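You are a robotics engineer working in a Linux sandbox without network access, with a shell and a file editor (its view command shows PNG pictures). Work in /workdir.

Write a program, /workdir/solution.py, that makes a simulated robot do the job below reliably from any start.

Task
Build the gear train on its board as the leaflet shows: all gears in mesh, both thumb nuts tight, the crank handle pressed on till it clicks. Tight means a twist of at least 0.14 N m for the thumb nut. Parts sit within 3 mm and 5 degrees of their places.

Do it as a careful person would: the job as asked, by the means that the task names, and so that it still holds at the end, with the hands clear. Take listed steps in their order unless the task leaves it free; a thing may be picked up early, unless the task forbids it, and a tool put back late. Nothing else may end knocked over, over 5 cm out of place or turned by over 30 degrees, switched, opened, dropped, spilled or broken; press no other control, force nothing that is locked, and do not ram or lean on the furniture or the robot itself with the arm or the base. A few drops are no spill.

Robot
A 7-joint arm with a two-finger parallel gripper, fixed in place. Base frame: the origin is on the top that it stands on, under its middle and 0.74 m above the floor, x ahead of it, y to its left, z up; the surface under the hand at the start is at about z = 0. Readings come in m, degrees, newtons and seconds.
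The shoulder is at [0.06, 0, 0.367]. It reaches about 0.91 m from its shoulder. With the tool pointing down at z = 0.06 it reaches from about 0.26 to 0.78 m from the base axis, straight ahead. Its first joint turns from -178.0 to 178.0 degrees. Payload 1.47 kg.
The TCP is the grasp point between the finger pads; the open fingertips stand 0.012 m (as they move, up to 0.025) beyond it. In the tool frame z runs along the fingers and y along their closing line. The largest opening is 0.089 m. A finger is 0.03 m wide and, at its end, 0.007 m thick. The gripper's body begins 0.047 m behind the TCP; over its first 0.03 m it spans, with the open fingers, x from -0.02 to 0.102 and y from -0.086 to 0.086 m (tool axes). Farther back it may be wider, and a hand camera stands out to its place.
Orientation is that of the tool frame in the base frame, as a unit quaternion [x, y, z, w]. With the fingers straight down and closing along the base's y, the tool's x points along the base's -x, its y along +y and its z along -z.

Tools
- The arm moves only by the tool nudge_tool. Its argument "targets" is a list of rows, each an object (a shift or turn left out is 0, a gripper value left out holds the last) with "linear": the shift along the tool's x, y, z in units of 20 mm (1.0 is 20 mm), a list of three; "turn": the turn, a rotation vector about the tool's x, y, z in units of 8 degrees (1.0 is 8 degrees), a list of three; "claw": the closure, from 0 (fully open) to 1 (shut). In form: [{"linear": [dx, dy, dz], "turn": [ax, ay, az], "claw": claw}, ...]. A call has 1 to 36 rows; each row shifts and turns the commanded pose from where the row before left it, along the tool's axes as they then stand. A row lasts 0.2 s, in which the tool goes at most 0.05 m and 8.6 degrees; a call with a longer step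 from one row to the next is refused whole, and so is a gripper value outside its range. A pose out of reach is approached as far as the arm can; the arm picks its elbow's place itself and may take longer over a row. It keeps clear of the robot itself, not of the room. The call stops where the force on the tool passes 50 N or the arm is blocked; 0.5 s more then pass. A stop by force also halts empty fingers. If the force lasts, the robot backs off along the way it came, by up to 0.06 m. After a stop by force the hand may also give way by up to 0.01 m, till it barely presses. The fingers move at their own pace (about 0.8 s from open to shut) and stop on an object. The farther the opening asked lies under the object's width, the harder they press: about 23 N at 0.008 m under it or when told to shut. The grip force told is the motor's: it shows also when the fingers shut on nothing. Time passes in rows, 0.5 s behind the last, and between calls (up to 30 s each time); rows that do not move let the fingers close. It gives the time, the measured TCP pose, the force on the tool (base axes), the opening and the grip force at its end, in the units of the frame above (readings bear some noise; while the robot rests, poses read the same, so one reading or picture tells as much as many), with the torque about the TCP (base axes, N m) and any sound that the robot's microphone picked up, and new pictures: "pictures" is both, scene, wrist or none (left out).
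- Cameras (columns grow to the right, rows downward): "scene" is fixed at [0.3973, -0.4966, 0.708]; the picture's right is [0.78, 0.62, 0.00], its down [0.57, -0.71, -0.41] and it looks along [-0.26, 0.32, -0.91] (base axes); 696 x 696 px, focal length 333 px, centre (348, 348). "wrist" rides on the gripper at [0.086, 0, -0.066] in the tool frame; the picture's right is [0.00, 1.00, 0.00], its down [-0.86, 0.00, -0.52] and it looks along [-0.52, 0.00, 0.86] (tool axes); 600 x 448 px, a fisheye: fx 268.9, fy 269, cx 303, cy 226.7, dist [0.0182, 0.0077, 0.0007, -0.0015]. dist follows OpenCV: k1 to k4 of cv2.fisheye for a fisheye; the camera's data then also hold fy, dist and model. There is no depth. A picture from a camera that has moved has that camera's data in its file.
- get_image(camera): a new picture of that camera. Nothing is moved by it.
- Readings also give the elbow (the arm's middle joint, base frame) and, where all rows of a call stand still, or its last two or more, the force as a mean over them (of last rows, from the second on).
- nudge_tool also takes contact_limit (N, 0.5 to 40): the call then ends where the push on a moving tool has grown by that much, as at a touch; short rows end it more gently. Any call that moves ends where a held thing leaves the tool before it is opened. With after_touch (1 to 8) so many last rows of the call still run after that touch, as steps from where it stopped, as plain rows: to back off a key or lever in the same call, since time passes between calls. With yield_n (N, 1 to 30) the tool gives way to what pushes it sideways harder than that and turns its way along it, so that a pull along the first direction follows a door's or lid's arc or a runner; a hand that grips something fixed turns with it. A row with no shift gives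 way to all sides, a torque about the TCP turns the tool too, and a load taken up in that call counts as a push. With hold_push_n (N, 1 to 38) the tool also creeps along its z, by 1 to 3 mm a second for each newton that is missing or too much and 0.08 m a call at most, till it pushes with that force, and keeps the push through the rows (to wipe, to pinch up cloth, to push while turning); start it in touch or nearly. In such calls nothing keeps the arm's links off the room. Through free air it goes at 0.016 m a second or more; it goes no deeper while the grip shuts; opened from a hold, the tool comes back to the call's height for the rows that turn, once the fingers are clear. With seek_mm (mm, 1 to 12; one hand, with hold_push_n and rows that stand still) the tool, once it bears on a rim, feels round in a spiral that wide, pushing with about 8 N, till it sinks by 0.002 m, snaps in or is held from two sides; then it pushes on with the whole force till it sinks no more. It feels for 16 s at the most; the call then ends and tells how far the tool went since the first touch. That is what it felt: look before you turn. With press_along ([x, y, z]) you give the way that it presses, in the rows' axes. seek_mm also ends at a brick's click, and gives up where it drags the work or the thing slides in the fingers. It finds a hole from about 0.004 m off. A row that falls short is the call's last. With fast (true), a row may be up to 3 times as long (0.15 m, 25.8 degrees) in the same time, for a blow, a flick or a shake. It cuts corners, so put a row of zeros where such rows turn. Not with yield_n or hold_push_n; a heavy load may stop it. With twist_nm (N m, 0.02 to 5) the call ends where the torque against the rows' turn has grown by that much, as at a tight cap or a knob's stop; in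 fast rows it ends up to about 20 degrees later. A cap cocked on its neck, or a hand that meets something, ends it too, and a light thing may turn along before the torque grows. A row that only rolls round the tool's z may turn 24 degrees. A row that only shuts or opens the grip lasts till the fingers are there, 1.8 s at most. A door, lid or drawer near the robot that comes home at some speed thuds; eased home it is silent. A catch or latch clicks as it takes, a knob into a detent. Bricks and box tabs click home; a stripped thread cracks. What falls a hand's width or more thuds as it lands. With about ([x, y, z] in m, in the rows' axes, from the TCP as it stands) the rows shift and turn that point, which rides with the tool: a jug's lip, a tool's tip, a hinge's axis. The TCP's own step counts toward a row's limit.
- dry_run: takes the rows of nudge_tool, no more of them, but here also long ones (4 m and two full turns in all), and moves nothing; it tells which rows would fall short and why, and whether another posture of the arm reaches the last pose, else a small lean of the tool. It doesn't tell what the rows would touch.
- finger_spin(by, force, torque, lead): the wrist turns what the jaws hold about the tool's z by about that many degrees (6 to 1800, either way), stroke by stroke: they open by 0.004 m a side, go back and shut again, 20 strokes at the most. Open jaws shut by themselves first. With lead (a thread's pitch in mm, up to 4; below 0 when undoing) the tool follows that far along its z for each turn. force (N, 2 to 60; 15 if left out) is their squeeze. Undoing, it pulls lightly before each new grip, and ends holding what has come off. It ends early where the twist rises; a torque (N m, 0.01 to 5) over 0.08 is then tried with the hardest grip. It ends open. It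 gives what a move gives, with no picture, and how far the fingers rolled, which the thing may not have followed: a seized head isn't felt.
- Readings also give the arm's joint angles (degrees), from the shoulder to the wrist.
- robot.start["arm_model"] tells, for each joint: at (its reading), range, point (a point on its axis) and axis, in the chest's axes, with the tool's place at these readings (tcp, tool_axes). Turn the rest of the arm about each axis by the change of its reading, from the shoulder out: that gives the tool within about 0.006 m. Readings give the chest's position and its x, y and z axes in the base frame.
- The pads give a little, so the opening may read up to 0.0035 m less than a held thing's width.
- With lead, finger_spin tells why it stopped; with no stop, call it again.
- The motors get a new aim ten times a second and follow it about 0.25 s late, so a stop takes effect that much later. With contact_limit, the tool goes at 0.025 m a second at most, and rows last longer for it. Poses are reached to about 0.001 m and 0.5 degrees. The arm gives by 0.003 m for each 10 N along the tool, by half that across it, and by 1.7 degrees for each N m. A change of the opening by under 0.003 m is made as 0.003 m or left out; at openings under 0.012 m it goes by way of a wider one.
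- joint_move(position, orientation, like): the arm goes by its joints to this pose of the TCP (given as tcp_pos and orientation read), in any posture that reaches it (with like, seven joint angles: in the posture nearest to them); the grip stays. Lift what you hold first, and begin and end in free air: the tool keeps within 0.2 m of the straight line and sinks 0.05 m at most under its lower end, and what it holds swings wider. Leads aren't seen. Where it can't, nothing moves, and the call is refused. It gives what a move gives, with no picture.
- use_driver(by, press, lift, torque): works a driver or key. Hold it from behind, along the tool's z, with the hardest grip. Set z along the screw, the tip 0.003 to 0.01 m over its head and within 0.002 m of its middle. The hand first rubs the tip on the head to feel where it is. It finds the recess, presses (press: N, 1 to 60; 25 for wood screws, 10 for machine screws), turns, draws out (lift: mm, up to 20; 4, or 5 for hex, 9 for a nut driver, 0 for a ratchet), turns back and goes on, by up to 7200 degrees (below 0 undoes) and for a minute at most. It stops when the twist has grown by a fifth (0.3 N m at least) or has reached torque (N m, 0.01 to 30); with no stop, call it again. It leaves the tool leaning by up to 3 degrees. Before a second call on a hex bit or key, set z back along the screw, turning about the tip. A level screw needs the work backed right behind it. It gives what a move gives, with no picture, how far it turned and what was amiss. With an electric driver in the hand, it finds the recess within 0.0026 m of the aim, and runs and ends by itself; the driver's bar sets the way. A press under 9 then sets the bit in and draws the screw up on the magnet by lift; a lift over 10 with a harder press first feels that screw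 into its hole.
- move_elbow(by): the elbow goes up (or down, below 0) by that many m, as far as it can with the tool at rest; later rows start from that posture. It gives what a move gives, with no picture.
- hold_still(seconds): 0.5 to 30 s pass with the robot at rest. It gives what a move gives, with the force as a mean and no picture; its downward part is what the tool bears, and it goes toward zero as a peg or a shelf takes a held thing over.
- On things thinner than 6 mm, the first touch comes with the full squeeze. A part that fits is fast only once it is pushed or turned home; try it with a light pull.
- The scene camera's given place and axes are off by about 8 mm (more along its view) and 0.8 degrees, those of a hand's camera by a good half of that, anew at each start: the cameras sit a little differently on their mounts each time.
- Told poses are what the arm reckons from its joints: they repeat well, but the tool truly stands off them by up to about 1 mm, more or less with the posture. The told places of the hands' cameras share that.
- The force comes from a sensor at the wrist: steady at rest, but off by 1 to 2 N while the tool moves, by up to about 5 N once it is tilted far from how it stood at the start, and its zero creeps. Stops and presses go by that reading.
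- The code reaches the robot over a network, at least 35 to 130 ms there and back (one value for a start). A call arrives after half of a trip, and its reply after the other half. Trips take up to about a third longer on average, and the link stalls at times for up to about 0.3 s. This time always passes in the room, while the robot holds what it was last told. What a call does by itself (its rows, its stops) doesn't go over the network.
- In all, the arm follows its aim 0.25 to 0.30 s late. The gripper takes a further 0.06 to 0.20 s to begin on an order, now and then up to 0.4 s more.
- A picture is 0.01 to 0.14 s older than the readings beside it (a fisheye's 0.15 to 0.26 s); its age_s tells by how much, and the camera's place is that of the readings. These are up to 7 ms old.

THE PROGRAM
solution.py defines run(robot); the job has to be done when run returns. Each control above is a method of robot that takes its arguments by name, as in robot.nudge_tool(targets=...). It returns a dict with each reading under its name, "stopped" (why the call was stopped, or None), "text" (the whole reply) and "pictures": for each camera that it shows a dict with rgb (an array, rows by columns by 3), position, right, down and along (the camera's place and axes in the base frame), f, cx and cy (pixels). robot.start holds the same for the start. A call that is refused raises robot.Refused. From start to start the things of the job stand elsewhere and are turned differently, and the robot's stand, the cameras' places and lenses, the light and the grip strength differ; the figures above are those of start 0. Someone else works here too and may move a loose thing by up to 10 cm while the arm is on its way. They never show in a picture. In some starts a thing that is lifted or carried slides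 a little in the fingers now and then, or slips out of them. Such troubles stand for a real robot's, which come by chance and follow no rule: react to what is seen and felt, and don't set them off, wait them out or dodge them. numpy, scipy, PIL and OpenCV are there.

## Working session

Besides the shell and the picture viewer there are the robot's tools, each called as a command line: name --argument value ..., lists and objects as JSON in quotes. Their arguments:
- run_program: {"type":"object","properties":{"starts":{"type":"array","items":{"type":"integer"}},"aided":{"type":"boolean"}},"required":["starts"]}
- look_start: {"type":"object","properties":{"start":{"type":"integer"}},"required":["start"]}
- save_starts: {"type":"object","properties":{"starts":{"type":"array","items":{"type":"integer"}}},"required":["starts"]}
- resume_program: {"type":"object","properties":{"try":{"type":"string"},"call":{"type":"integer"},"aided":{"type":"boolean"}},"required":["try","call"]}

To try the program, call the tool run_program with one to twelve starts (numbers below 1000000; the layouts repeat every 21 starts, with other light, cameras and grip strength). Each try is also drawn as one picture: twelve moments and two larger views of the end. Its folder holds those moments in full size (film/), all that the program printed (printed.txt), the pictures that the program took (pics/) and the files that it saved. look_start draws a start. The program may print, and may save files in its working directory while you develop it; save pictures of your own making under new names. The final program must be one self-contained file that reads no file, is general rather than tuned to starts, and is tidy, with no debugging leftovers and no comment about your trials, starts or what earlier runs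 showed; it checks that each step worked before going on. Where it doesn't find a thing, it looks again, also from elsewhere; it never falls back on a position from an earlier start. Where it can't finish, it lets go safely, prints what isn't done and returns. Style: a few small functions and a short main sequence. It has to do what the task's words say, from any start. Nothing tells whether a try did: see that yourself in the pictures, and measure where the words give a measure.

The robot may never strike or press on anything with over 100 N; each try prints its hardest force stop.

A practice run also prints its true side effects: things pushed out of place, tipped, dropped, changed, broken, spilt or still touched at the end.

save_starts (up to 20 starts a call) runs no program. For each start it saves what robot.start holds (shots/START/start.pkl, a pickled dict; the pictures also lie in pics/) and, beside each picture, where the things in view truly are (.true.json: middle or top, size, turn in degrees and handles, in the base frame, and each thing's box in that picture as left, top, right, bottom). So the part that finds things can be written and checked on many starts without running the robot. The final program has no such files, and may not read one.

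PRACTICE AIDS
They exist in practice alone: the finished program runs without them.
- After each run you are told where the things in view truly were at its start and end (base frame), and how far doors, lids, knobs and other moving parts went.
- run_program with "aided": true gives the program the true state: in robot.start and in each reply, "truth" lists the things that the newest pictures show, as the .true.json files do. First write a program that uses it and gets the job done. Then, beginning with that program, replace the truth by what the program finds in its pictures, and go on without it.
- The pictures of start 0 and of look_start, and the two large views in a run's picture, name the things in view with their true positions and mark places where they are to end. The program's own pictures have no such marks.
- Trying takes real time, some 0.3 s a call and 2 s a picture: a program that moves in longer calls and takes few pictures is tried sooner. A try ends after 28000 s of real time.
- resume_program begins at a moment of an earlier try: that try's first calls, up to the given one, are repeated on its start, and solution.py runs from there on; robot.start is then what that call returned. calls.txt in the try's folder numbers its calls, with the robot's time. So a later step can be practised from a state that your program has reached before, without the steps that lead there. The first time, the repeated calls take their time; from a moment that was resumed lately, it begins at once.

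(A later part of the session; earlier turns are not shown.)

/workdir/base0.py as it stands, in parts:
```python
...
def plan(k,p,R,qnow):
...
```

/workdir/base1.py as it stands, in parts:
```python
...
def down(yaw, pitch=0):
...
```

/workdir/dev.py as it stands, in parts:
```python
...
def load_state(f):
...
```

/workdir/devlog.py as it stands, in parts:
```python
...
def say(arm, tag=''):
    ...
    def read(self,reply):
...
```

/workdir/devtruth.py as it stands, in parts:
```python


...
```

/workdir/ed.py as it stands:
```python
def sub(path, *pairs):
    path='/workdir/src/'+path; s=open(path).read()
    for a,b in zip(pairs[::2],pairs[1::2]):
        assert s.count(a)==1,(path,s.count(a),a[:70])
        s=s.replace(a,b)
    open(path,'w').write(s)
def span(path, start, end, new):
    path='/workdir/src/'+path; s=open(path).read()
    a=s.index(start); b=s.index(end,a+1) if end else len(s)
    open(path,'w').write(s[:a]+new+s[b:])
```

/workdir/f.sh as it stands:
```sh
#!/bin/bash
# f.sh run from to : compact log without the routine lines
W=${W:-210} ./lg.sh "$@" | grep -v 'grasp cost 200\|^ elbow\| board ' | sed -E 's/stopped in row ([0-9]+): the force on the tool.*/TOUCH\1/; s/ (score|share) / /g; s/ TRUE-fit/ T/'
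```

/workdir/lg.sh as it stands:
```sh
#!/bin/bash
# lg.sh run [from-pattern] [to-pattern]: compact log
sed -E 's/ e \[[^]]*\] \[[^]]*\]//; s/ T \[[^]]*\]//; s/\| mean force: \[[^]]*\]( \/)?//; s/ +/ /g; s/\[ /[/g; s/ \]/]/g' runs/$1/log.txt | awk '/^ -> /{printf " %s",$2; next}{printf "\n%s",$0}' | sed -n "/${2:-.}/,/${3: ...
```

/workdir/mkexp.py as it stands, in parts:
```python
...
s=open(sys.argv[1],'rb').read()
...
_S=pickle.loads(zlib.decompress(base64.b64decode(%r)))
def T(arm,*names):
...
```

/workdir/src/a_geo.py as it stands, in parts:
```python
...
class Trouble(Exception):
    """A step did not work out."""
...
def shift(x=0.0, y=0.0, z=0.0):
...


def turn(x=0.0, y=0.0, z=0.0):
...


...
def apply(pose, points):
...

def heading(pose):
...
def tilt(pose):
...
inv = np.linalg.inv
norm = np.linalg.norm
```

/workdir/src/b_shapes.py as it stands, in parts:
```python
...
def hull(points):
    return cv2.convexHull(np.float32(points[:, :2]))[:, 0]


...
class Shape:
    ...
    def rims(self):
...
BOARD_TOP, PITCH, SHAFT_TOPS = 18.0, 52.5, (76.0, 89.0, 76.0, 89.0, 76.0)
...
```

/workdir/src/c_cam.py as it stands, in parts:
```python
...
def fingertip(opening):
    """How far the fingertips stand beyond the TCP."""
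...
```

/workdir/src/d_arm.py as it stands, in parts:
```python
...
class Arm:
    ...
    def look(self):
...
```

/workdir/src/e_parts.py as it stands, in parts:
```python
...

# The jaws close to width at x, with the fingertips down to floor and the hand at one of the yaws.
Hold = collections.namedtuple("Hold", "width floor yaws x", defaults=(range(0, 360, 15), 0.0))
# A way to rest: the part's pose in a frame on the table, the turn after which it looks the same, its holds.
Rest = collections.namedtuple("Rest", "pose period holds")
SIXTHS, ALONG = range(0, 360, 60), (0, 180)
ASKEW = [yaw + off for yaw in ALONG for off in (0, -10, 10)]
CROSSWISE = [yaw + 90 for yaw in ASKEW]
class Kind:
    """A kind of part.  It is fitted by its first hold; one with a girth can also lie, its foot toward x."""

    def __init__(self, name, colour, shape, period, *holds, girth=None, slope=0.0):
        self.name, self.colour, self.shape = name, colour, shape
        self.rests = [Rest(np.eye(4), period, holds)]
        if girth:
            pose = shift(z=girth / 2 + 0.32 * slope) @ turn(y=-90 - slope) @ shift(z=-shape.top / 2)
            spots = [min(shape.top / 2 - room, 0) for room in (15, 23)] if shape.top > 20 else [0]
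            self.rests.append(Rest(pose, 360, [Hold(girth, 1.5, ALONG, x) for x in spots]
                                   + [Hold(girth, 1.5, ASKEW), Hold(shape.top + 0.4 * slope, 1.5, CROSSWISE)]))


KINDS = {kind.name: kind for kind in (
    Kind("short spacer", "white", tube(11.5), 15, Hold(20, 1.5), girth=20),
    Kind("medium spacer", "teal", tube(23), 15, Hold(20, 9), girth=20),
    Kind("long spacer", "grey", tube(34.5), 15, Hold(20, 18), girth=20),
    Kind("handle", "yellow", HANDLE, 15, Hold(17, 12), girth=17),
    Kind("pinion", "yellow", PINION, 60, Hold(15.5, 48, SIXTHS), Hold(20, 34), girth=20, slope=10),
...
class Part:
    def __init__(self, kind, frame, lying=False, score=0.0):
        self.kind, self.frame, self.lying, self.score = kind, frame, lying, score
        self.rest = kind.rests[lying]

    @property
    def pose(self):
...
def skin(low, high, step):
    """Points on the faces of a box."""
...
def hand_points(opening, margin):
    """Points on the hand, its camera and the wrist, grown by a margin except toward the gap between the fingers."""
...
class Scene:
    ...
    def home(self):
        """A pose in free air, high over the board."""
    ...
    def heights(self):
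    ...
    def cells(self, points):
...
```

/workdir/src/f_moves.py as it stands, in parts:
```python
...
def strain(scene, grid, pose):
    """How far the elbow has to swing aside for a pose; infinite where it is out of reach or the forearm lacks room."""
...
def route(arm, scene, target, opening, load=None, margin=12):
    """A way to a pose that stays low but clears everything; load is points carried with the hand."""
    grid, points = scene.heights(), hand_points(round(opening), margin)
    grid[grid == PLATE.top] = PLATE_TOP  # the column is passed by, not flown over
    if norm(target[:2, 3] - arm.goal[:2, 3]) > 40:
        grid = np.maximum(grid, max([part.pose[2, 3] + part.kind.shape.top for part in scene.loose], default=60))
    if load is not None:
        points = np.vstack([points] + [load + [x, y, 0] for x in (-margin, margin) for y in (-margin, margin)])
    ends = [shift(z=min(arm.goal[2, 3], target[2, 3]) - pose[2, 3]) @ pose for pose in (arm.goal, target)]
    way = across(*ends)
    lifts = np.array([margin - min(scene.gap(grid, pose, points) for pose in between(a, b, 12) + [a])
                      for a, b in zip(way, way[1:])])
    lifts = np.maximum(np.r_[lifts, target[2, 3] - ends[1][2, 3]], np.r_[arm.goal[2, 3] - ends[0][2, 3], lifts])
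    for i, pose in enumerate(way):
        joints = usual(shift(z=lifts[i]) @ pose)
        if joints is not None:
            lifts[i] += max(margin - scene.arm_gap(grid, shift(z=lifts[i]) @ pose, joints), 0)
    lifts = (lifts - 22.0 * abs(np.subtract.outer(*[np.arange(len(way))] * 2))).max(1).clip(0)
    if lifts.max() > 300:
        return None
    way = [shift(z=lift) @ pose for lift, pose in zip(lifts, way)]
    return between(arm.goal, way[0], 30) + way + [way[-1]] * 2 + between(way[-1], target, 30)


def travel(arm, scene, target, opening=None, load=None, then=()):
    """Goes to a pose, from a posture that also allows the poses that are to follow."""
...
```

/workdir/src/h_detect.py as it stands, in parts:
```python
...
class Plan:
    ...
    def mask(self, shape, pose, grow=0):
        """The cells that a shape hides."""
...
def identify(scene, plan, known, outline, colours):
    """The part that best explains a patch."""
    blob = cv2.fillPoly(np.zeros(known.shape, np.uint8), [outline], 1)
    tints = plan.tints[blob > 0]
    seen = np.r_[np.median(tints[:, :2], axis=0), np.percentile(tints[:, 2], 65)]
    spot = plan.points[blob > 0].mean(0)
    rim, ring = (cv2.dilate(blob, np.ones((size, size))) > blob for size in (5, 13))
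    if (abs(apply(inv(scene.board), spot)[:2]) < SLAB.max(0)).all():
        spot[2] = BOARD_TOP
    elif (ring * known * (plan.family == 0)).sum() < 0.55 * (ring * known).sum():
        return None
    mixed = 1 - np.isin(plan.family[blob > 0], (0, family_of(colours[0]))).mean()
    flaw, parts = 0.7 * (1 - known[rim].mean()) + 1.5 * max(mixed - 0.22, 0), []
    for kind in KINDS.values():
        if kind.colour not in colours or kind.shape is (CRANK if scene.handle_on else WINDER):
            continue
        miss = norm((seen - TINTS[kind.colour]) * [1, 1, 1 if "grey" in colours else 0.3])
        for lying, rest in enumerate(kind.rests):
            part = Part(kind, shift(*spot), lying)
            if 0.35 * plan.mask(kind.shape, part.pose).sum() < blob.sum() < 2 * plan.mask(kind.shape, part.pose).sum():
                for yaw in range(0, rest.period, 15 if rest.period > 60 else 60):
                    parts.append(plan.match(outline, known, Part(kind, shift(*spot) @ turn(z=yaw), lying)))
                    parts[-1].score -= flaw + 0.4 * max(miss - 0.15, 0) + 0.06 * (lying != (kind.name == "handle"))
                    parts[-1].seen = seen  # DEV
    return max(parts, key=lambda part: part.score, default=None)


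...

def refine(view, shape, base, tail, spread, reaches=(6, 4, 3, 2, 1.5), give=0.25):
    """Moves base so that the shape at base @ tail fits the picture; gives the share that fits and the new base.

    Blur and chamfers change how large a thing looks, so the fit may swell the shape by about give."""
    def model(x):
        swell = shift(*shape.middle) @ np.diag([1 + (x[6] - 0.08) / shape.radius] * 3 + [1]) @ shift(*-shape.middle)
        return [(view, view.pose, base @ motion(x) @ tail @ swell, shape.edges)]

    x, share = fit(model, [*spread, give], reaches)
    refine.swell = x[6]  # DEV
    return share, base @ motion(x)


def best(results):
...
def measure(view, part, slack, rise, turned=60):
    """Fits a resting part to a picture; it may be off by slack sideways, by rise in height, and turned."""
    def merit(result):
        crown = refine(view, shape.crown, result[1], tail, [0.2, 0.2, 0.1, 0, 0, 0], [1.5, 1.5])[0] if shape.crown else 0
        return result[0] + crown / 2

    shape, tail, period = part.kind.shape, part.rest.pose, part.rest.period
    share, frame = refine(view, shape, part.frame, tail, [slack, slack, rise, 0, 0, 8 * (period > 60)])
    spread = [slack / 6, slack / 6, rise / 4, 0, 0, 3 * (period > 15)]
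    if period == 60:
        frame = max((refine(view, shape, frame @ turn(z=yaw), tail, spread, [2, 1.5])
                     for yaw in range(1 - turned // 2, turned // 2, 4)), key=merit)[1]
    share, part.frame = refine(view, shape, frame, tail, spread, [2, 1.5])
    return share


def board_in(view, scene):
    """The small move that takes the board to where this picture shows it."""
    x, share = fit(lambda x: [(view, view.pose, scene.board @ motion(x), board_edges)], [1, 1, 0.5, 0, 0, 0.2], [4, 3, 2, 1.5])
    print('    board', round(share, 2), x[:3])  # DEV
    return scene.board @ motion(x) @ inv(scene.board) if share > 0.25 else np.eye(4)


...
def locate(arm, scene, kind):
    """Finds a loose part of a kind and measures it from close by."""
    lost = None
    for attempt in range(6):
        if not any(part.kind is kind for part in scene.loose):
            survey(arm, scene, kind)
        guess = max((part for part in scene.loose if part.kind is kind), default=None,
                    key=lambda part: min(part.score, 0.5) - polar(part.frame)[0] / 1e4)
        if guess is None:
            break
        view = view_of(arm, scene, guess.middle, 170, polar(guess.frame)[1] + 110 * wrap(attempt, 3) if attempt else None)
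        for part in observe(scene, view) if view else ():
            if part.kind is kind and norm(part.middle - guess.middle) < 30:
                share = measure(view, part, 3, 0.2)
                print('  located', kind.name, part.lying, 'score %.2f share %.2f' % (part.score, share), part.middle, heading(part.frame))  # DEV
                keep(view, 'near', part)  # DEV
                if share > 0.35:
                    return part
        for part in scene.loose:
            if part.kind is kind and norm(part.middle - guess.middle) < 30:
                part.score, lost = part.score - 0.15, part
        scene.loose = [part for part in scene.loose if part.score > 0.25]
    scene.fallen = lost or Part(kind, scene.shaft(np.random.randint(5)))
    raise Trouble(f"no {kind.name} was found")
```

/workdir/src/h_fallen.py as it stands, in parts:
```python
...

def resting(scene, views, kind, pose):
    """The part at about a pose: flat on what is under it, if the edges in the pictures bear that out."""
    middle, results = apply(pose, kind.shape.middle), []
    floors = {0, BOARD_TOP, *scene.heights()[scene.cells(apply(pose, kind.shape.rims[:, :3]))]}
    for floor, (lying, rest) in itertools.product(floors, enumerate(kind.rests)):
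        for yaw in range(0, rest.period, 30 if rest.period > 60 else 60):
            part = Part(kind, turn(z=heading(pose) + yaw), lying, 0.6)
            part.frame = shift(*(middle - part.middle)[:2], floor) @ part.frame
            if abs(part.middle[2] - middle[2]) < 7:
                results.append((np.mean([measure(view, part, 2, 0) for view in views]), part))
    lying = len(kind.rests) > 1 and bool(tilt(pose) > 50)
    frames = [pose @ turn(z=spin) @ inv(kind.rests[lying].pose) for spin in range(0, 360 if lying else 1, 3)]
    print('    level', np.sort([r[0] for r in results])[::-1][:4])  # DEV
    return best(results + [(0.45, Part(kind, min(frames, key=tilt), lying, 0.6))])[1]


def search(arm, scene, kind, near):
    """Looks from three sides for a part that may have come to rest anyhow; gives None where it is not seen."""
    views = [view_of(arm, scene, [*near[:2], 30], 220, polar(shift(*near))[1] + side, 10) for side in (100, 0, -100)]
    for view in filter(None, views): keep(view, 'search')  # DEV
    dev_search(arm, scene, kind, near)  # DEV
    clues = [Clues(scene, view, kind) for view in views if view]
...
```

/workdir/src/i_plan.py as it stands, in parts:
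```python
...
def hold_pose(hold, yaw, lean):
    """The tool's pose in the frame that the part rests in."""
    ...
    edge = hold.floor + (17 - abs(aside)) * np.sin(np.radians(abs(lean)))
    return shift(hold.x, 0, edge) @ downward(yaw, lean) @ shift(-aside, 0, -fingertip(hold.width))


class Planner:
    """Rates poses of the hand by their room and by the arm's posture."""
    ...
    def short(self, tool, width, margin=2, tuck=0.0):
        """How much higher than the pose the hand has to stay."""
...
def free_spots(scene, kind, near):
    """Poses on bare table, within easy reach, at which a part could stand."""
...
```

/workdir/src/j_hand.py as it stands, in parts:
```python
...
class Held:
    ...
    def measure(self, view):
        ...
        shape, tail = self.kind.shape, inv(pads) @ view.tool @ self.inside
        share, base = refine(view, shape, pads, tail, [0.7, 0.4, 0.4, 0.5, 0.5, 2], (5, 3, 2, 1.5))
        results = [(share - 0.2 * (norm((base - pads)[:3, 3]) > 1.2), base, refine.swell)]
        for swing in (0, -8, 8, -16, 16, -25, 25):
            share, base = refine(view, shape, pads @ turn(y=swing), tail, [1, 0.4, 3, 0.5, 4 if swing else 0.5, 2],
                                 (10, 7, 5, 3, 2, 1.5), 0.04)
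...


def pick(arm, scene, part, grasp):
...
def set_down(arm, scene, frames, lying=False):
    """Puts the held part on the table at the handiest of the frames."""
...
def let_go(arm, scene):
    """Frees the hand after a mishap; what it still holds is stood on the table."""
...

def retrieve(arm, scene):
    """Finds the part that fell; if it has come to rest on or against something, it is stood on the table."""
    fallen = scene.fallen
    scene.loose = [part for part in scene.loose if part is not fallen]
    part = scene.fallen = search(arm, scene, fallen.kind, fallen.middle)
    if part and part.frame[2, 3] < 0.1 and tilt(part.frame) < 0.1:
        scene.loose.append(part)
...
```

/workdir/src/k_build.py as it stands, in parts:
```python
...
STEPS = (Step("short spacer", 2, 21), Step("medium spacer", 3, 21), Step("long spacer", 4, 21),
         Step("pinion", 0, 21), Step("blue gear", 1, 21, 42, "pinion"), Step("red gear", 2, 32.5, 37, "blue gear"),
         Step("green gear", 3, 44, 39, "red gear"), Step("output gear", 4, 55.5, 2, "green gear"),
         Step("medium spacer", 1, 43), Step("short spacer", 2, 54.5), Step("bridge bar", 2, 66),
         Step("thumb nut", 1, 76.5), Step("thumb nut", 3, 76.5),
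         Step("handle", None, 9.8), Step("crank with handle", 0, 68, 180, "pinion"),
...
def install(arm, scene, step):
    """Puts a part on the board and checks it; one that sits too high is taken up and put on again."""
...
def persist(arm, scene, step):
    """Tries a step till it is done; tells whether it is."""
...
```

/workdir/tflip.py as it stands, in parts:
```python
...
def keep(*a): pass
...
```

```bash
cd /workdir; cat > e.py <<'EOF'
from ed import *
sub('f_moves.py',
'''    grid, points = scene.heights(), hand_points(round(opening), margin)
''','''    between_fingers = skin((-15.5 - margin, -opening / 2, 24), (15.5 + margin, opening / 2, 25), 5)
    grid, points = scene.heights(), np.vstack([hand_points(round(opening), margin), between_fingers])
''')
sub('e_parts.py',
'''# The jaws close to width at x, with the fingertips down to floor and the hand at one of the yaws.
Hold = collections.namedtuple("Hold", "width floor yaws x", defaults=(range(0, 360, 15), 0.0))''',
'''# The jaws close to width at x, with the fingertips down to floor and the hand at one of the yaws, or so much deeper.
Hold = collections.namedtuple("Hold", "width floor yaws x deeper", defaults=(range(0, 360, 15), 0.0, 0.0))''',
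'''SIXTHS, ALONG = range(0, 360, 60), (0, 180)''','''TENTHS, SIXTHS, ALONG = range(0, 360, 36), range(0, 360, 60), (0, 180)''',
'''Hold(shape.top + 0.4 * slope, 1.5, CROSSWISE)]))
''','''Hold(shape.top + 0.4 * slope, 1.5, CROSSWISE)]))
        elif name.endswith("gear"):
            self.rests.append(Rest(shift(z=shape.top) @ turn(x=180), 60,
                                   [Hold(79, 4.5, TENTHS, deeper=6), Hold(79, shape.top - 9, range(0, 360, 12))]))
''',
'''can also lie, its foot toward x."""''','''can also lie, its foot toward x,
    and a gear can lie upside down."""''',
'''        self.rest = kind.rests[lying]
''','''        self.rest = kind.rests[lying]
        self.capsized = tilt(self.rest.pose) > 170
''')
sub('i_plan.py','shift(-aside, 0, -fingertip(hold.width))','shift(-aside, 0, hold.deeper - fingertip(hold.width))')
sub('h_detect.py',
'''            if 0.35 * plan.mask(kind.shape, part.pose).sum() < blob.sum() < 2 * plan.mask(kind.shape, part.pose).sum():
''','''            if not part.capsized and 0.35 < blob.sum() / (plan.mask(kind.shape, part.pose).sum() + 1e-9) < 2:
''',
'''def refine(view, shape, base, tail, spread, reaches=(6, 4, 3, 2, 1.5), give=0.25):
    """Moves base so that the shape at base @ tail fits the picture; gives the share that fits and the new base.
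''','''def refine(views, shape, base, tail, spread, reaches=(6, 4, 3, 2, 1.5), give=0.25):
    """Moves base so that the shape at base @ tail fits the pictures; gives the share that fits and the new base.
''',
'''tail @ swell, shape.edges)]''','''tail @ swell, shape.edges) for view in views]''',
'''refine(view, shape.crown,''','''refine([view], shape.crown,''',
'''refine(view, shape, part.frame,''','''refine([view], shape, part.frame,''',
'''refine(view, shape, frame @ turn''','''refine([view], shape, frame @ turn''',
'''refine(view, shape, frame, tail''','''refine([view], shape, frame, tail''',
'''def board_in(view, scene):''','''def level_fits(scene, views, kind, pose):
    """Fits a part, at about a pose, in each way that it could rest flat on what is under it."""
    middle = apply(pose, kind.shape.middle)
    floors = {0, BOARD_TOP, *scene.heights()[scene.cells(apply(pose, kind.shape.rims[:, :3]))]}
    for floor, (lying, rest) in itertools.product(floors, enumerate(kind.rests)):
        for yaw in range(0, rest.period, 30 if rest.period > 60 else 60):
            part = Part(kind, turn(z=heading(pose) + yaw), lying, 0.6)
            part.frame = shift(*(middle - part.middle)[:2], floor) @ part.frame
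            if abs(part.middle[2] - middle[2]) < 7 and part.capsized == (tilt(pose) > 120):
                yield np.mean([measure(view, part, 2, 0) for view in views]), part


def board_in(view, scene):''',
'''                share = measure(view, part, 3, 0.2)
''','''                share = measure(view, part, 3, 0.2)
                if share < 0.55:
                    share, other = best([(share, part), *level_fits(scene, [view], kind, part.pose)])
                    scene.loose, part = [other if each is part else each for each in scene.loose], other
''')
sub('j_hand.py','refine(view, shape, pads, tail','refine([view], shape, pads, tail','refine(view, shape, pads @','refine([view], shape, pads @')
span('h_fallen.py','def resting','def search','''def right_side(views, gear, pose):
    """A gear's outline does not tell which side is up; its crown does, by showing."""
    shares = [max(refine([view], gear.crown, pose @ turn(z=yaw), np.eye(4), [2, 2, 1, 0, 0, 4], (5, 3, 2, 1.5))[0]
                  for yaw in range(0, 60, 8)) for view in views]
    print('    crown', np.array(shares))  # DEV
    return pose if np.mean(shares) > 0.22 else pose @ shift(z=5) @ turn(x=180) @ shift(z=-5)


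def resting(scene, views, kind, pose):
    """The part at about a pose: flat on what is under it, unless the edges in the pictures show that it leans."""
    shape = kind.shape
    if kind.name.endswith("gear"):
        pose = right_side(views, shape, pose)
    results = list(level_fits(scene, views, kind, pose))
    share, centre = best([refine(views, shape, pose @ shift(*shape.middle) @ turn(z=yaw), shift(*-shape.middle), [2, 2, 2, 4, 4, 4])
                          for yaw in range(0, 60 if kind.rests[0].period == 60 else 1, 4)])
    pose = centre @ shift(*-shape.middle) if share > 0.35 else pose
    lying = len(kind.rests) > 1 and bool(tilt(pose) > 50)
    frames = [pose @ turn(z=spin) @ inv(kind.rests[lying].pose) for spin in range(0, 360 if 50 < tilt(pose) < 120 else 1, 3)]
    print('    level', np.sort([r[0] for r in results])[::-1][:4], 'free %.2f' % share)  # DEV
    return best(results + [(max(share - 0.1, 0.45), Part(kind, min(frames, key=tilt), lying, 0.6))])[1]


''')
span('j_hand.py','\n\n\n\n\ndef retrieve',None,'''


def turn_over(arm, scene, gear):
    """Stands an upside-down gear on its rim, leaning so that it settles upright; one without room is only moved."""
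    planner, holds = Planner(scene), gear.rest.holds
    spots = list(itertools.islice(free_spots(scene, gear.kind, gear.middle), 3))
    for frames in spots:
        tipped = [frame @ shift(z=37.5) @ turn(y=70) @ turn(z=yaw) for frame in frames for yaw in TENTHS]
        grasp = planner.grasp(gear, holds[:1], tipped, 40, 12, [-60])
        if grasp:
            pick(arm, scene, gear, grasp)
            return set_down(arm, scene, tipped)
    for frames in spots[::-1]:
        grasp = planner.grasp(gear, holds[1:], [frame @ gear.rest.pose for frame in frames], 40, 8)
        if grasp:
            pick(arm, scene, gear, grasp)
            return set_down(arm, scene, frames, True)
    raise Trouble(f"the {gear.kind.name} cannot be grasped where it is")


def retrieve(arm, scene):
    """Finds the part that fell, and sets it on the table unless it has come to rest there the right way up."""
    for _ in range(4):
        scene.loose = [part for part in scene.loose if part is not scene.fallen]
        part = scene.fallen = search(arm, scene, scene.fallen.kind, scene.fallen.middle)
        if part is None:
            break
        if part.frame[2, 3] < 0.1 and tilt(part.frame) < 0.1 and not part.capsized:
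            scene.loose.append(part)
            break
        print('    resting', part.lying, part.frame[:3, 3], 'tilt %.0f' % tilt(part.frame))  # DEV
        (turn_over if part.capsized else restand)(arm, scene, part)
        scene.fallen = scene.loose[-1]
    scene.fallen = None


''')
EOF
python e.py; grep -n "refine(" src/*.py | cut -c1-120; time python tsearch.py 025_start25 026_start25 026_start26 2>&1 | cut -c1-250
```

```text
src/h_detect.py:197:def refine(views, shape, base, tail, spread, reaches=(6, 4, 3, 2, 1.5), give=0.25):
src/h_detect.py:217:        crown = refine([view], shape.crown, result[1], tail, [0.2, 0.2, 0.1, 0, 0, 0], [1.5, 1.5])[0
src/h_detect.py:221:    share, frame = refine([view], shape, part.frame, tail, [slack, slack, rise, 0, 0, 8 * (period > 
src/h_detect.py:224:        frame = max((refine([view], shape, frame @ turn(z=yaw), tail, spread, [2, 1.5])
src/h_detect.py:226:    share, part.frame = refine([view], shape, frame, tail, spread, [2, 1.5])
src/h_fallen.py:71:    shares = [max(refine([view], gear.crown, pose @ turn(z=yaw), np.eye(4), [2, 2, 1, 0, 0, 4], (5, 3
src/h_fallen.py:83:    share, centre = best([refine(views, shape, pose @ shift(*shape.middle) @ turn(z=yaw), shift(*-sha
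src/j_hand.py:24:        share, base = refine([view], shape, pads, tail, [0.7, 0.4, 0.4, 0.5, 0.5, 2], (5, 3, 2, 1.5))
src/j_hand.py:27:            share, base = refine([view], shape, pads @ turn(y=swing), tail, [1, 0.4, 3, 0.5, 4 if swing
025 25 29 short spacer share  0.86 | true (array([126., -28.,  24.]), 0) | ('err', array([ 0. ,  0.2, -0.4]), 'tilt 0', 'floor 18.0') ['level [0.85 0.45 0.42 0.42] free 0.83'] 3s
026 25 27 short spacer share  0.61 | true (array([107.,  28.,  24.]), 0) | ('err', array([ 0.2,  0.8, -0.4]), 'tilt 0', 'floor 18.0') ['level [0.81 0.42 0.42 0.42] free 0.41'] 3s
026 25 34 medium spacer share  0.76 | true (array([105., 111.,  10.]), 90) | ('err', array([-0.4, -0.6, -0. ]), 'tilt 90', 'floor 0.0') ['level [0.86 0.86 0.84 0.84] free 0.80'] 2s
026 25 42 long spacer share  0.92 | true (array([  41., -125.,   10.]), 90) | ('err', array([ 0.9,  0.6, -0. ]), 'tilt 90', 'floor 0.0') ['level [0.86 0.86 0.85 0.83] free 0.79'] 3s
026 25 50 pinion share  0.75 | true (array([-135.,  112.,   29.]), 0) | ('err', array([ 0.6, -0.4, -0. ]), 'tilt 0', 'floor 0.0') ['level [0.66 0.26 0.25 0.24] free 0.66'] 6s
026 25 57 blue gear share  0.88 | true (array([-121.,   87.,   22.]), 17) | ('err', array([ 0.1, -0.1, -0.4]), 'tilt 17', 'floor 11.1') ['level [] free 0.71'] 5s
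026 25 64 red gear share  0.77 | true (array([ -76., -108.,   11.]), 0) | ('err', array([0.7, 0.7, 0. ]), 'tilt 0', 'floor 0.0') ['level [0.74] free 0.72'] 7s
026 25 71 green gear share  0.81 | true (array([ 33., -45.,  34.]), 162) | ('err', array([ 1. ,  1.7, -4.3]), 'tilt 167', 'floor 18.9') ['level [0.35] free 0.52'] 5s
026 25 74 green gear share  0.73 | true (array([ 35., -45.,  33.]), 163) | ('err', array([ 1.5,  1.3, -2.7]), 'tilt 169', 'floor 19.5') ['level [0.35] free 0.53'] 5s
026 25 77 green gear share  0.74 | true (array([ 36., -46.,  33.]), 164) | ('err', array([ 1.9,  0.8, -2.7]), 'tilt 169', 'floor 19.5') ['level [0.34] free 0.50'] 5s
026 25 80 green gear share  0.84 | true (array([ 37., -46.,  33.]), 164) | ('err', array([ 1.2,  1.8, -3.1]), 'tilt 167', 'floor 19.2') ['level [0.33] free 0.50'] 5s
026 26 27 short spacer share  0.00 | true (array([ 332., -117.,   10.]), 90) | None [] 0s
026 26 34 medium spacer share  0.97 | true (array([144.,  25.,  30.]), 0) | ('err', array([ 1. , -0. , -0.6]), 'tilt 0', 'floor 18.0') ['level [0.93 0.46 0.44 0.42] free 0.93'] 3s
026 26 37 medium spacer share  0.86 | true (array([144.,  25.,  30.]), 0) | ('err', array([ 1. , -0.3, -0.6]), 'tilt 0', 'floor 18.0') ['level [0.95 0.52 0.52 0.51] free 0.88'] 5s
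026 26 45 long spacer share  0.81 | true (array([ 75., 102.,  17.]), 180) | ('err', array([ 1. , -0.6,  0.1]), 'tilt 0', 'floor 0.0') ['level [0.88 0.51 0.47 0.47] free 0.92'] 4s
026 26 55 pinion share  0.70 | true (array([-48.,  31.,  47.]), 0) | ('err', array([ 2.2, -0.9, -0. ]), 'tilt 0', 'floor 18.0') ['level [0.69] free 0.67'] 6s
026 26 62 blue gear share  0.82 | true (array([-361.,  132.,   11.]), 0) | ('err', array([ 1.8, -0. , -0. ]), 'tilt 0', 'floor 0.0') ['level [0.8] free 0.69'] 8s
026 26 70 red gear share  0.70 | true (array([-116.,  115.,   11.]), 180) | ('err', array([ 2.4, -1.2, -0. ]), 'tilt 180', 'floor 0.0') ['level [0.77] free 0.75'] 6s
026 26 73 red gear share  0.67 | true (array([-115.,  115.,   11.]), 180) | ('err', array([ 2.2, -0.9,  0. ]), 'tilt 180', 'floor 0.0') ['level [0.75] free 0.73'] 6s
026 26 76 red gear share  0.61 | true (array([-110.,  114.,   11.]), 180) | ('err', array([ 2.2, -1.1, -0. ]), 'tilt 180', 'floor 0.0') ['level [0.77] free 0.75'] 7s
026 26 79 red gear share  0.61 | true (array([-110.,  115.,   11.]), 180) | ('err', array([ 1.8, -1. ,  0. ]), 'tilt 180', 'floor 0.0') ['level [0.74] free 0.74'] 8s
real	1m44.065s
user	1m43.841s
sys	0m0.523s
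```

```bash
cd /workdir; python - <<'EOF'
from ed import *
sub('j_hand.py','part.frame[2, 3] < 0.1 and tilt(part.frame) < 0.1 and','part.frame[2, 3] < 2 and tilt(part.frame) < 5 and')
EOF
grep -n "STEP red gear" runs/026_start26/log.txt; grep -n "STEP green gear" runs/026_start25/log.txt; cat e7.py; head -3 runs/026_start26/calls.txt; ls runs/026_start26/*.pkl runs/026_start25/*.pkl | tr '\n' ' '
```

```text
200:STEP red gear 2 0 t 686.8
209:STEP red gear 2 1 t 708.3
220:STEP red gear 2 2 t 745.2
235:STEP red gear 2 3 t 785.8
250:STEP red gear 2 4 t 825.8
212:STEP green gear 3 0 t 777.3
221:STEP green gear 3 1 t 806.4
236:STEP green gear 3 2 t 842.8
251:STEP green gear 3 3 t 878.4
263:STEP green gear 3 4 t 906.2
def exp(arm,scene):
    for step in STEPS[len(scene.built):]:
        if not persist(arm,scene,step): break
        T(arm,'crank','pointer','handle')
    travel(arm, scene, scene.home(),89); T(arm,'crank','pointer','nut')
1 0.5 s dry_run
2 3.1 s nudge_tool
3 4.1 s nudge_tool
runs/026_start25/search_027.pkl runs/026_start25/search_034.pkl runs/026_start25/search_042.pkl runs/026_start25/search_050.pkl runs/026_start25/search_057.pkl runs/026_start25/search_064.pkl runs/026_start25/search_071.pkl runs/026_start25/search_074.pkl runs/026_start25/search_077.pkl runs/026_start25/search_080.pkl runs/026_start25/state_0134.pkl runs/026_start25/state_0157.pkl runs/026_start25/state_0240.pkl runs/026_start25/state_0260.pkl runs/026_start25/state_0358.pkl runs/026_start25/state_0387.pkl runs/026_start25/state_0486.pkl runs/026_start25/state_0513.pkl runs/026_start25/state_0574.pkl runs/026_start25/state_0596.pkl runs/026_start25/state_0683.pkl runs/026_start25/state_0708.pkl runs/026_start25/state_0777.pkl runs/026_start25/state_0806.pkl runs/026_start25/state_0842.pkl runs/026_start25/state_0878.pkl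 runs/026_start25/state_0906.pkl runs/026_start26/search_027.pkl runs/026_start26/search_034.pkl runs/026_start26/search_037.pkl runs/026_start26/search_045.pkl runs/026_start26/search_055.pkl runs/026_start26/search_062.pkl runs/026_start26/search_070.pkl runs/026_start26/search_073.pkl runs/026_start26/search_076.pkl runs/026_start26/search_079.pkl runs/026_start26/state_0129.pkl runs/026_start26/state_0153.pkl runs/026_start26/state_0215.pkl runs/026_start26/state_0238.pkl runs/026_start26/state_0263.pkl runs/026_start26/state_0357.pkl runs/026_start26/state_0377.pkl runs/026_start26/state_0407.pkl runs/026_start26/state_0426.pkl runs/026_start26/state_0490.pkl runs/026_start26/state_0509.pkl runs/026_start26/state_0595.pkl runs/026_start26/state_0614.pkl runs/026_start26/state_0686.pkl runs/026_start26/state_0708.pkl runs/026_start26/state_0745.pkl runs/026_start26/state_0785.pkl runs/026_start26/state_0825.pkl 
```

```bash
cd /workdir; cat > e10.py <<'EOF'
def exp(arm,scene):
    scene.fallen=Part(KINDS[_S['kind']],shift(*_S['near']))
    step=next(s for s in STEPS if s.name==_S['kind'])
    _rel=release
    def rel(arm):
        keep(arm.look(),'before'); say(arm,'REL'); T(arm,'double'); _rel(arm); T(arm,'double')
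    globals()['release']=rel
    persist(arm,scene,step)
    travel(arm, scene, scene.home(),89)
EOF
grep " 708.3 s" runs/026_start26/calls.txt; grep " 806.4 s" runs/026_start25/calls.txt; python mkexp.py runs/026_start26/search_070.pkl e10.py
```

```text
425 708.3 s nudge_tool
468 806.4 s nudge_tool
```

resume_program --try "026_start26" --call 425 --aided true

```text
start 26: the program ran to its end; ended at 2697 s after 1045 calls; force stops 2, the hardest at 58 N; side effects: none; picture: runs/027_start26/film.png
truly, at the start (base frame, m): drive pinion middle [0.364, -0.352, 0.029], turned -10.0 degrees; double gear middle [0.395, 0.059, 0.011], turned -169.0 degrees; double gear middle [0.381, -0.124, 0.011], turned -8.0 degrees; double gear middle [0.27, 0.157, 0.011], turned -30.0 degrees; output gear middle [0.381, -0.241, 0.012], turned -168.0 degrees; short spacer middle [0.303, -0.758, 0.006], turned -14.0 degrees; short spacer middle [0.322, -0.58, 0.006], turned 120.0 degrees; medium spacer middle [0.251, -0.761, 0.012], turned 90.0 degrees; medium spacer middle [0.342, -0.69, 0.012], turned -17.0 degrees; long spacer middle [0.424, -0.32, 0.017], turned -64.0 degrees; bridge bar middle [0.153, -0.312, 0.005], turned 75.0 degrees; hand crank middle [0.351, -0.477, 0.011], turned 86.0 degrees; output pointer middle [0.395, -0.585, 0.005], turned -28.0 degrees; thumb nut middle [0.301, -0.529, 0.007], turned 128.0 degrees; thumb nut middle [0.267, -0.655, 0.007], turned 170.0 degrees; crank handle middle [0.176, -0.558, 0.009], turned -107.0 degrees
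truly, at the end (base frame, m): drive pinion middle [0.26, -0.194, 0.05], turned 91.0 degrees; double gear middle [0.26, -0.247, 0.032], turned 132.0 degrees; double gear middle [0.491, 0.165, 0.011], turned -107.0 degrees; double gear middle [0.27, 0.157, 0.011], turned -30.0 degrees; output gear middle [0.382, -0.242, 0.012], turned -169.0 degrees; short spacer middle [0.26, -0.3, 0.027], turned -12.0 degrees; short spacer middle [0.144, -0.632, 0.01], turned 96.0 degrees; medium spacer middle [0.251, -0.761, 0.012], turned 90.0 degrees; medium spacer middle [0.26, -0.353, 0.033], turned -50.0 degrees; long spacer middle [0.26, -0.405, 0.038], turned 156.0 degrees; bridge bar middle [0.153, -0.312, 0.005], turned 75.0 degrees; hand crank middle [0.351, -0.477, 0.011], turned 86.0 degrees; output pointer middle [0.395, -0.585, 0.005], turned -28.0 degrees; thumb nut middle [0.301, -0.529, 0.007], turned 128.0 degrees; thumb nut middle [0.267, -0.655, 0.007], turned 170.0 degrees; crank handle middle [0.176, -0.558, 0.009], turned -107.0 degrees
```

```bash
cd /workdir; W=330 ./f.sh 027_start26 | head -70; grep -c "grasp cost 200" runs/027_start26/log.txt
```

```text
STEP red gear 2 0 t 708.3
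 searched red gear 0.69 [381.33 -184.94 22.32] tilt 4 T [-0.7 -4. 11.5] tilt 180/4
 crown [0.04 0.05 0.2]
 level [0.78] free 0.75
 resting 1 [379.36 -185.15 0.] tilt 0
 grasp cost 1 (0, -11, 79)
 gripped t 741.2 p [378.7 -184.8 29.] F [0.0, 0.0, 0.6] w 79.2 24.2 q [-44, 27, 8, 146, -27, 8, 32] stops so far: 2, the hardest at 58 N
 lowered to 21.7, left 0.7 t 750.9 p [438. 0.1 29.4] F [-0.1, 0.2, -0.2] w 79.2 25.1 q [-14, 28, 9, 144, -27, 10, 14] | stops so far: 2, the hardest at 58 N
REL t 751.9 p [438. 0. 29.5] F [-0.1, 0.2, -0.1] w 79.2 25.1 q [-14, 28, 9, 144, -27, 10, 14] stops so far: 2, the hardest at 58 N
 TRUTH [('double gear', [0.26, -0.247, 0.032], 132.0, 0, [0.021, 0.043]), ('double gear', [0.436, 0.0, 0.012], -113.0, 180, [0.0, 0.023]), ('double gear', [0.27, 0.157, 0.011], -30.0, 0, [0.0, 0.022])]
 TRUTH [('double gear', [0.26, -0.247, 0.032], 132.0, 0, [0.021, 0.043]), ('double gear', [0.436, 0.0, 0.011], -113.0, 180, [0.0, 0.022]), ('double gear', [0.27, 0.157, 0.011], -30.0, 0, [0.0, 0.022])]
 searched red gear 0.84 [439.14 0.2 18.79] tilt 2 T [1. -3.1 7.7] tilt 180/2
 crown [0. 0.02 0.04]
 level [0.76] free 0.58
 resting 1 [438.48 -2.37 0.] tilt 0
 grasp cost 1 (0, -5, 79)
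 gripped t 794.2 p [437.5 -2.4 28.5] F [-0.6, 0.1, 3.5] w 79.2 24.6 q [-21, 29, 14, 143, -37, 11, 34] stops so far: 2, the hardest at 58 N
 lowered to 21.7, left 0.6 t 802.3 p [438.4 1. 28.8] F [0.5, 0.5, 1.5] w 79.2 24.8 q [-21, 29, 14, 143, -38, 11, 31] | stops so far: 2, the hardest at 58 N
REL t 803.3 p [438.1 0.9 28.8] F [0.4, 0.6, 1.6] w 79.2 24.8 q [-21, 29, 14, 143, -38, 11, 31] stops so far: 2, the hardest at 58 N
 TRUTH [('double gear', [0.26, -0.247, 0.032], 132.0, 0, [0.021, 0.043]), ('double gear', [0.437, 0.0, 0.011], -110.0, 180, [0.0, 0.022]), ('double gear', [0.27, 0.157, 0.011], -30.0, 0, [0.0, 0.022])]
 TRUTH [('double gear', [0.26, -0.247, 0.032], 132.0, 0, [0.021, 0.043]), ('double gear', [0.437, 0.0, 0.011], -110.0, 180, [0.0, 0.022]), ('double gear', [0.27, 0.157, 0.011], -30.0, 0, [0.0, 0.022])]
 searched red gear 0.84 [440.29 3.4 18.46] tilt 8 T [-2.1 -3.8 7.7] tilt 180/8
 crown [0.01 0.02 0.07]
 level [0.74] free 0.48
 resting 1 [438.61 -1.84 0.] tilt 0
 grasp cost 1 (0, -3, 79)
 gripped t 846.4 p [438.1 -1.5 28.7] F [0.0, 0.4, 0.5] w 79.2 24.7 q [-8, 27, 5, 145, -15, 8, 14] stops so far: 2, the hardest at 58 N
 lowered to 21.7, left 0.5 t 853.7 p [438.8 -0.6 28.9] F [-0.1, 0.4, -0.2] w 79.2 24.9 q [-10, 27, 6, 145, -18, 9, 8] | stops so far: 2, the hardest at 58 N
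REL t 854.7 p [438.8 -0.5 28.9] F [-0.1, 0.4, 0.0] w 79.2 24.7 q [-10, 27, 6, 145, -18, 9, 8] stops so far: 2, the hardest at 58 N
 TRUTH [('double gear', [0.26, -0.247, 0.032], 132.0, 0, [0.021, 0.043]), ('double gear', [0.437, -0.001, 0.011], -101.0, 180, [0.0, 0.022]), ('double gear', [0.27, 0.157, 0.011], -30.0, 0, [0.0, 0.022])]
 TRUTH [('double gear', [0.26, -0.247, 0.032], 132.0, 0, [0.021, 0.043]), ('double gear', [0.437, -0.001, 0.011], -101.0, 180, [0.0, 0.022]), ('double gear', [0.27, 0.157, 0.011], -30.0, 0, [0.0, 0.022])]
 searched red gear 0.85 [438.25 -0.14 19.43] tilt 9 T [0.1 -1.4 8.5] tilt 180/9
 crown [0. 0.04 0.04]
 level [0.38] free 0.50
 resting True [440.85 -0.69 -0.19] tilt 5
 grasp cost 1 (5, -5, 79)
 gripped t 894.0 p [438.3 -0.2 29.1] F [-0.2, 0.6, 0.0] w 79.2 24.9 q [-13, 28, 5, 145, -48, 3, 44] stops so far: 2, the hardest at 58 N
 lowered to 21.7, left 1.3 t 902.5 p [439.8 -0.4 30.4] F [-0.1, 0.1, 0.1] w 79.2 25.1 q [-8, 27, 5, 145, -16, 8, 19] | stops so far: 2, the hardest at 58 N / TOUCH16
REL t 903.6 p [439.7 -0.3 30.4] F [0.1, 0.1, 0.3] w 79.2 24.6 q [-8, 27, 5, 145, -16, 8, 19] stops so far: 2, the hardest at 58 N
 TRUTH [('double gear', [0.26, -0.247, 0.032], 132.0, 0, [0.021, 0.043]), ('double gear', [0.437, -0.001, 0.012], -102.0, 175, [-0.002, 0.027]), ('double gear', [0.27, 0.157, 0.011], -30.0, 0, [0.0, 0.022])]
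 TRUTH [('double gear', [0.26, -0.247, 0.032], 132.0, 0, [0.021, 0.043]), ('double gear', [0.437, -0.001, 0.011], -102.0, 180, [0.0, 0.022]), ('double gear', [0.27, 0.157, 0.011], -30.0, 0, [0.0, 0.022])]
 located red gear 0 0.83 0.21 [435.02 -0.05 11.43] 3.9286918008139984 x_017_near
 located red gear 0 0.85 0.18 [439.92 -3.74 11.46] 19.858837034325465 x_018_near
 located red gear 0 0.86 0.19 [439.7 3.96 11.45] -20.169342080859515 x_019_near
 located red gear 0 0.84 0.19 [434.92 -0.64 11.47] -28.13001621563553 x_020_near
 located red gear 0 0.86 0.20 [439.96 -3.44 11.45] -28.200607156651365 x_021_near
 located red gear 0 0.86 0.20 [439.9 3.7 11.45] 27.917069192186204 x_022_near
Setback: no red gear was found
 t 953.7 p [448.6 20.7 98.9] F [-0.2, 0.3, 0.3] w 88.7 0.1 q [24, 15, -18, 144, 1, 24, 115] stops so far: 2, the hardest at 58 N
STEP red gear 2 1 t 953.7
 searched red gear 0.84 [438.04 0.26 19.25] tilt 7 T [-0.3 -1.2 8.3] tilt 180/7
 crown [0. 0.04 0.04]
 level [0.73] free 0.49
 resting 1 [439.42 -2.23 0.] tilt 0
 grasp cost 1 (0, -6, 79)
 gripped t 991.7 p [439.6 -2.1 29.3] F [-0.1, 0.8, 0.2] w 79.2 24.9 q [-12, 28, 8, 144, -24, 9, 24] stops so far: 2, the hardest at 58 N
 lowered to 21.7, left 0.3 t 999.0 p [441.2 -0.4 29.3] F [-0.5, 0.7, 2.1] w 79.2 24.2 q [-12, 28, 7, 144, -24, 9, 24] | stops so far: 2, the hardest at 58 N
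REL t 1000.0 p [441. -0.4 29.3] F [0.7, 0.7, 2.5] w 79.2 24.7 q [-12, 28, 7, 144, -24, 9, 24] stops so far: 2, the hardest at 58 N
 TRUTH [('double gear', [0.26, -0.247, 0.032], 132.0, 0, [0.021, 0.043]), ('double gear', [0.438, -0.001, 0.011], -101.0, 180, [0.0, 0.022]), ('double gear', [0.27, 0.157, 0.011], -30.0, 0, [0.0, 0.022])]
 TRUTH [('double gear', [0.26, -0.247, 0.032], 132.0, 0, [0.021, 0.043]), ('double gear', [0.438, 0.0, 0.011], -101.0, 180, [0.0, 0.022]), ('double gear', [0.27, 0.157, 0.011], -30.0, 0, [0.0, 0.022])]
 searched red gear 0.84 [440.93 2.27 18.82] tilt 7 T [-1. -3.3 7.9] tilt 180/7
 crown [0. 0.03 0.08]
 level [0.75] free 0.54
 resting 1 [440.14 -2.57 0.] tilt 0
 grasp cost 1 (0, -5, 79)
 gripped t 1042.2 p [439.8 -2.9 28.8] F [-0.2, 0.5, 0.0] w 79.2 24.2 q [-22, 29, 15, 143, -37, 12, 34] stops so far: 2, the hardest at 58 N
 lowered to 21.7, left 0.2 t 1049.3 p [440. -0.4 28.7] F [-0.9, 0.2, 2.9] w 79.2 24.7 q [-22, 29, 15, 143, -37, 12, 34] | stops so far: 2, the hardest at 58 N
REL t 1050.3 p [440. -0.4 28.7] F [-0.9, 0.4, 2.6] w 79.2 24.8 q [-22, 29, 15, 143, -37, 12, 34] stops so far: 2, the hardest at 58 N
 TRUTH [('double gear', [0.26, -0.247, 0.032], 132.0, 0, [0.021, 0.043]), ('double gear', [0.438, -0.001, 0.011], -101.0, 180, [0.0, 0.022]), ('double gear', [0.27, 0.157, 0.011], -30.0, 0, [0.0, 0.022])]
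 TRUTH [('double gear', [0.26, -0.247, 0.032], 132.0, 0, [0.021, 0.043]), ('double gear', [0.438, -0.001, 0.011], -101.0, 180, [0.0, 0.022]), ('double gear', [0.27, 0.157, 0.011], -30.0, 0, [0.0, 0.022])]
96
```

```bash
cd /workdir; cat > t1.py <<'EOF'
exec(open('/workdir/dev.py').read())
sc=load_state('runs/027_start26/state_0953.pkl'); sc.loose=[p for p in sc.loose if p.kind.name!='red gear']
k=KINDS['red gear']; g=Part(k,shift(438,0,0),True); pl=Planner(sc)
h=g.rest.holds[0]
for lean in (-50,-55,-60):
  print(lean,[ (yaw,round(pl.short(g.frame@hold_pose(h,yaw,lean),79),1),round(strain(sc,pl.grid,g.frame@hold_pose(h,yaw,lean)),0)) for yaw in h.yaws])
tool=g.frame@hold_pose(h,0,-60); ins=inv(tool)@g.pose; print(tool[:3,3])
for tip in (70,75,80):
  for yaw in range(0,360,30):
    r=[]
    for spin in TENTHS:
        t=shift(438,0,0)@turn(z=yaw)@shift(z=39.7*np.sin(np.radians(tip)))@turn(y=tip)@turn(z=spin)@inv(ins)
        if t[2,2]<-0.4: r.append((spin,round(180-tilt(t)),round(pl.short(t,79),1),round(strain(sc,pl.grid,t),0)))
    print(tip,yaw,r)
EOF
python t1.py | sed 's/np.float64//g; s/np.float32//g' | cut -c1-330 | head -18
```

```text
-50 [(0, 0, (2.0)), (36, 0, (0.0)), (72, 0, (15.0)), (108, (22.1), (1.0)), (144, (1832.6), (9.0)), (180, (1847.4), inf), (216, (1832.6), (9.0)), (252, 0, (1.0)), (288, 0, (15.0)), (324, 0, (0.0))]
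-55 [(0, 0, (38.0)), (36, 0, (0.0)), (72, 0, (20.0)), (108, (32.3), (3.0)), (144, (1868.4), inf), (180, (1875.0), inf), (216, (1861.8), (10.0)), (252, 0, (3.0)), (288, 0, (20.0)), (324, 0, (0.0))]
-60 [(0, 0, (36.0)), (36, 0, (0.0)), (72, 0, (16.0)), (108, (46.1), (4.0)), (144, (1896.2), inf), (180, (1901.9), inf), (216, (1890.4), (9.0)), (252, 0, (4.0)), (288, 0, (16.0)), (324, 0, (0.0))]
[434.1    0.    24.07]
70 0 [(0, 50, (13.9), inf), (36, 61, (25.2), inf), (324, 61, (25.2), inf)]
70 30 [(0, 50, (13.9), (0.0)), (36, 61, (25.2), inf), (324, 61, (275.0), (29.0))]
70 60 [(0, 50, (13.9), (3.0)), (36, 61, (25.2), (0.0)), (324, 61, (25.2), (0.0))]
70 90 [(0, 50, (13.9), (1.0)), (36, 61, (110.1), (1.0)), (324, 61, (25.2), inf)]
70 120 [(0, 50, (68.9), (0.0)), (36, 61, (1909.1), inf), (324, 61, (48.4), (1.0))]
70 150 [(0, 50, (1830.9), (1.0)), (36, 61, (1914.7), inf), (324, 61, (102.7), (0.0))]
70 180 [(0, 50, (1830.9), (0.0)), (36, 61, (1881.0), (0.0)), (324, 61, (1886.6), inf)]
70 210 [(0, 50, (1830.9), (1.0)), (36, 61, (25.2), (0.0)), (324, 61, (1914.7), inf)]
70 240 [(0, 50, (13.9), (0.0)), (36, 61, (25.2), (1.0)), (324, 61, (1903.5), (0.0))]
70 270 [(0, 50, (13.9), (1.0)), (36, 61, (25.2), (3.0)), (324, 61, (25.2), (1.0))]
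70 300 [(0, 50, (13.9), (3.0)), (36, 61, (25.2), (0.0)), (324, 61, (25.2), (0.0))]
70 330 [(0, 50, (13.9), (0.0)), (36, 61, (275.0), (29.0)), (324, 61, (25.2), inf)]
75 0 [(0, 45, (3.4), inf), (36, 57, (14.9), inf), (324, 57, (14.9), inf)]
75 30 [(0, 45, (3.4), (0.0)), (36, 57, (14.9), inf), (324, 57, (14.9), (31.0))]
```

```bash
cd /workdir; python - <<'EOF'
from ed import *
sub('j_hand.py','shift(z=37.5) @ turn(y=70)','shift(z=38) @ turn(y=73)')
EOF
cat > e10.py <<'EOF'
def exp(arm,scene):
    scene.fallen=Part(KINDS[_S['kind']],shift(*_S['near']))
    step=next(s for s in STEPS if s.name==_S['kind'])
    _rel=release
    def G(arm):
        arm.look(); th=_robot.last_truth; th=th['things'] if isinstance(th,dict) else th
        t=min(th,key=lambda t:norm(np.multiply(t['centre'],1000)-arm.pose[:3,3])); print('   TRUTH',t['name'],t['centre'],t['tilt'],t['foot_top_z'])
    def rel(arm):
        keep(arm.look(),'before'); G(arm); _rel(arm); G(arm)
    globals()['release']=rel
    try: retrieve(arm,scene); install(arm,scene,step)
    except Trouble as e: print('Setback',e); say(arm); let_go(arm,scene)
    travel(arm, scene, scene.home(),89)
EOF
python mkexp.py runs/026_start26/search_070.pkl e10.py
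```

```text
(no output)
```

resume_program --try "026_start26" --call 425 --aided true

```text
start 26: the program ran to its end; ended at 830 s after 66 calls; force stops 0; side effects: none; picture: runs/028_start26/film.png
truly, at the start (base frame, m): drive pinion middle [0.364, -0.352, 0.029], turned -10.0 degrees; double gear middle [0.395, 0.059, 0.011], turned -169.0 degrees; double gear middle [0.381, -0.124, 0.011], turned -8.0 degrees; double gear middle [0.27, 0.157, 0.011], turned -30.0 degrees; output gear middle [0.381, -0.241, 0.012], turned -168.0 degrees; short spacer middle [0.303, -0.758, 0.006], turned -14.0 degrees; short spacer middle [0.322, -0.58, 0.006], turned 120.0 degrees; medium spacer middle [0.251, -0.761, 0.012], turned 90.0 degrees; medium spacer middle [0.342, -0.69, 0.012], turned -17.0 degrees; long spacer middle [0.424, -0.32, 0.017], turned -64.0 degrees; bridge bar middle [0.153, -0.312, 0.005], turned 75.0 degrees; hand crank middle [0.351, -0.477, 0.011], turned 86.0 degrees; output pointer middle [0.395, -0.585, 0.005], turned -28.0 degrees; thumb nut middle [0.301, -0.529, 0.007], turned 128.0 degrees; thumb nut middle [0.267, -0.655, 0.007], turned 170.0 degrees; crank handle middle [0.176, -0.558, 0.009], turned -107.0 degrees
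truly, at the end (base frame, m): drive pinion middle [0.26, -0.194, 0.05], turned 91.0 degrees; double gear middle [0.26, -0.247, 0.032], turned 133.0 degrees; double gear middle [0.26, -0.3, 0.044], turned -114.0 degrees; double gear middle [0.27, 0.157, 0.011], turned -30.0 degrees; output gear middle [0.382, -0.242, 0.012], turned -170.0 degrees; short spacer middle [0.144, -0.632, 0.01], turned 96.0 degrees; medium spacer middle [0.251, -0.761, 0.012], turned 90.0 degrees; medium spacer middle [0.26, -0.353, 0.033], turned -50.0 degrees; long spacer middle [0.26, -0.405, 0.038], turned 156.0 degrees; bridge bar middle [0.153, -0.312, 0.005], turned 75.0 degrees; hand crank middle [0.351, -0.477, 0.011], turned 86.0 degrees; output pointer middle [0.395, -0.585, 0.005], turned -28.0 degrees; thumb nut middle [0.301, -0.529, 0.007], turned 128.0 degrees; thumb nut middle [0.267, -0.655, 0.007], turned 170.0 degrees; crank handle middle [0.176, -0.558, 0.009], turned -107.0 degrees; gear train leaflet middle [0.578, -0.308, 0.133], turned -90.0 degrees
```

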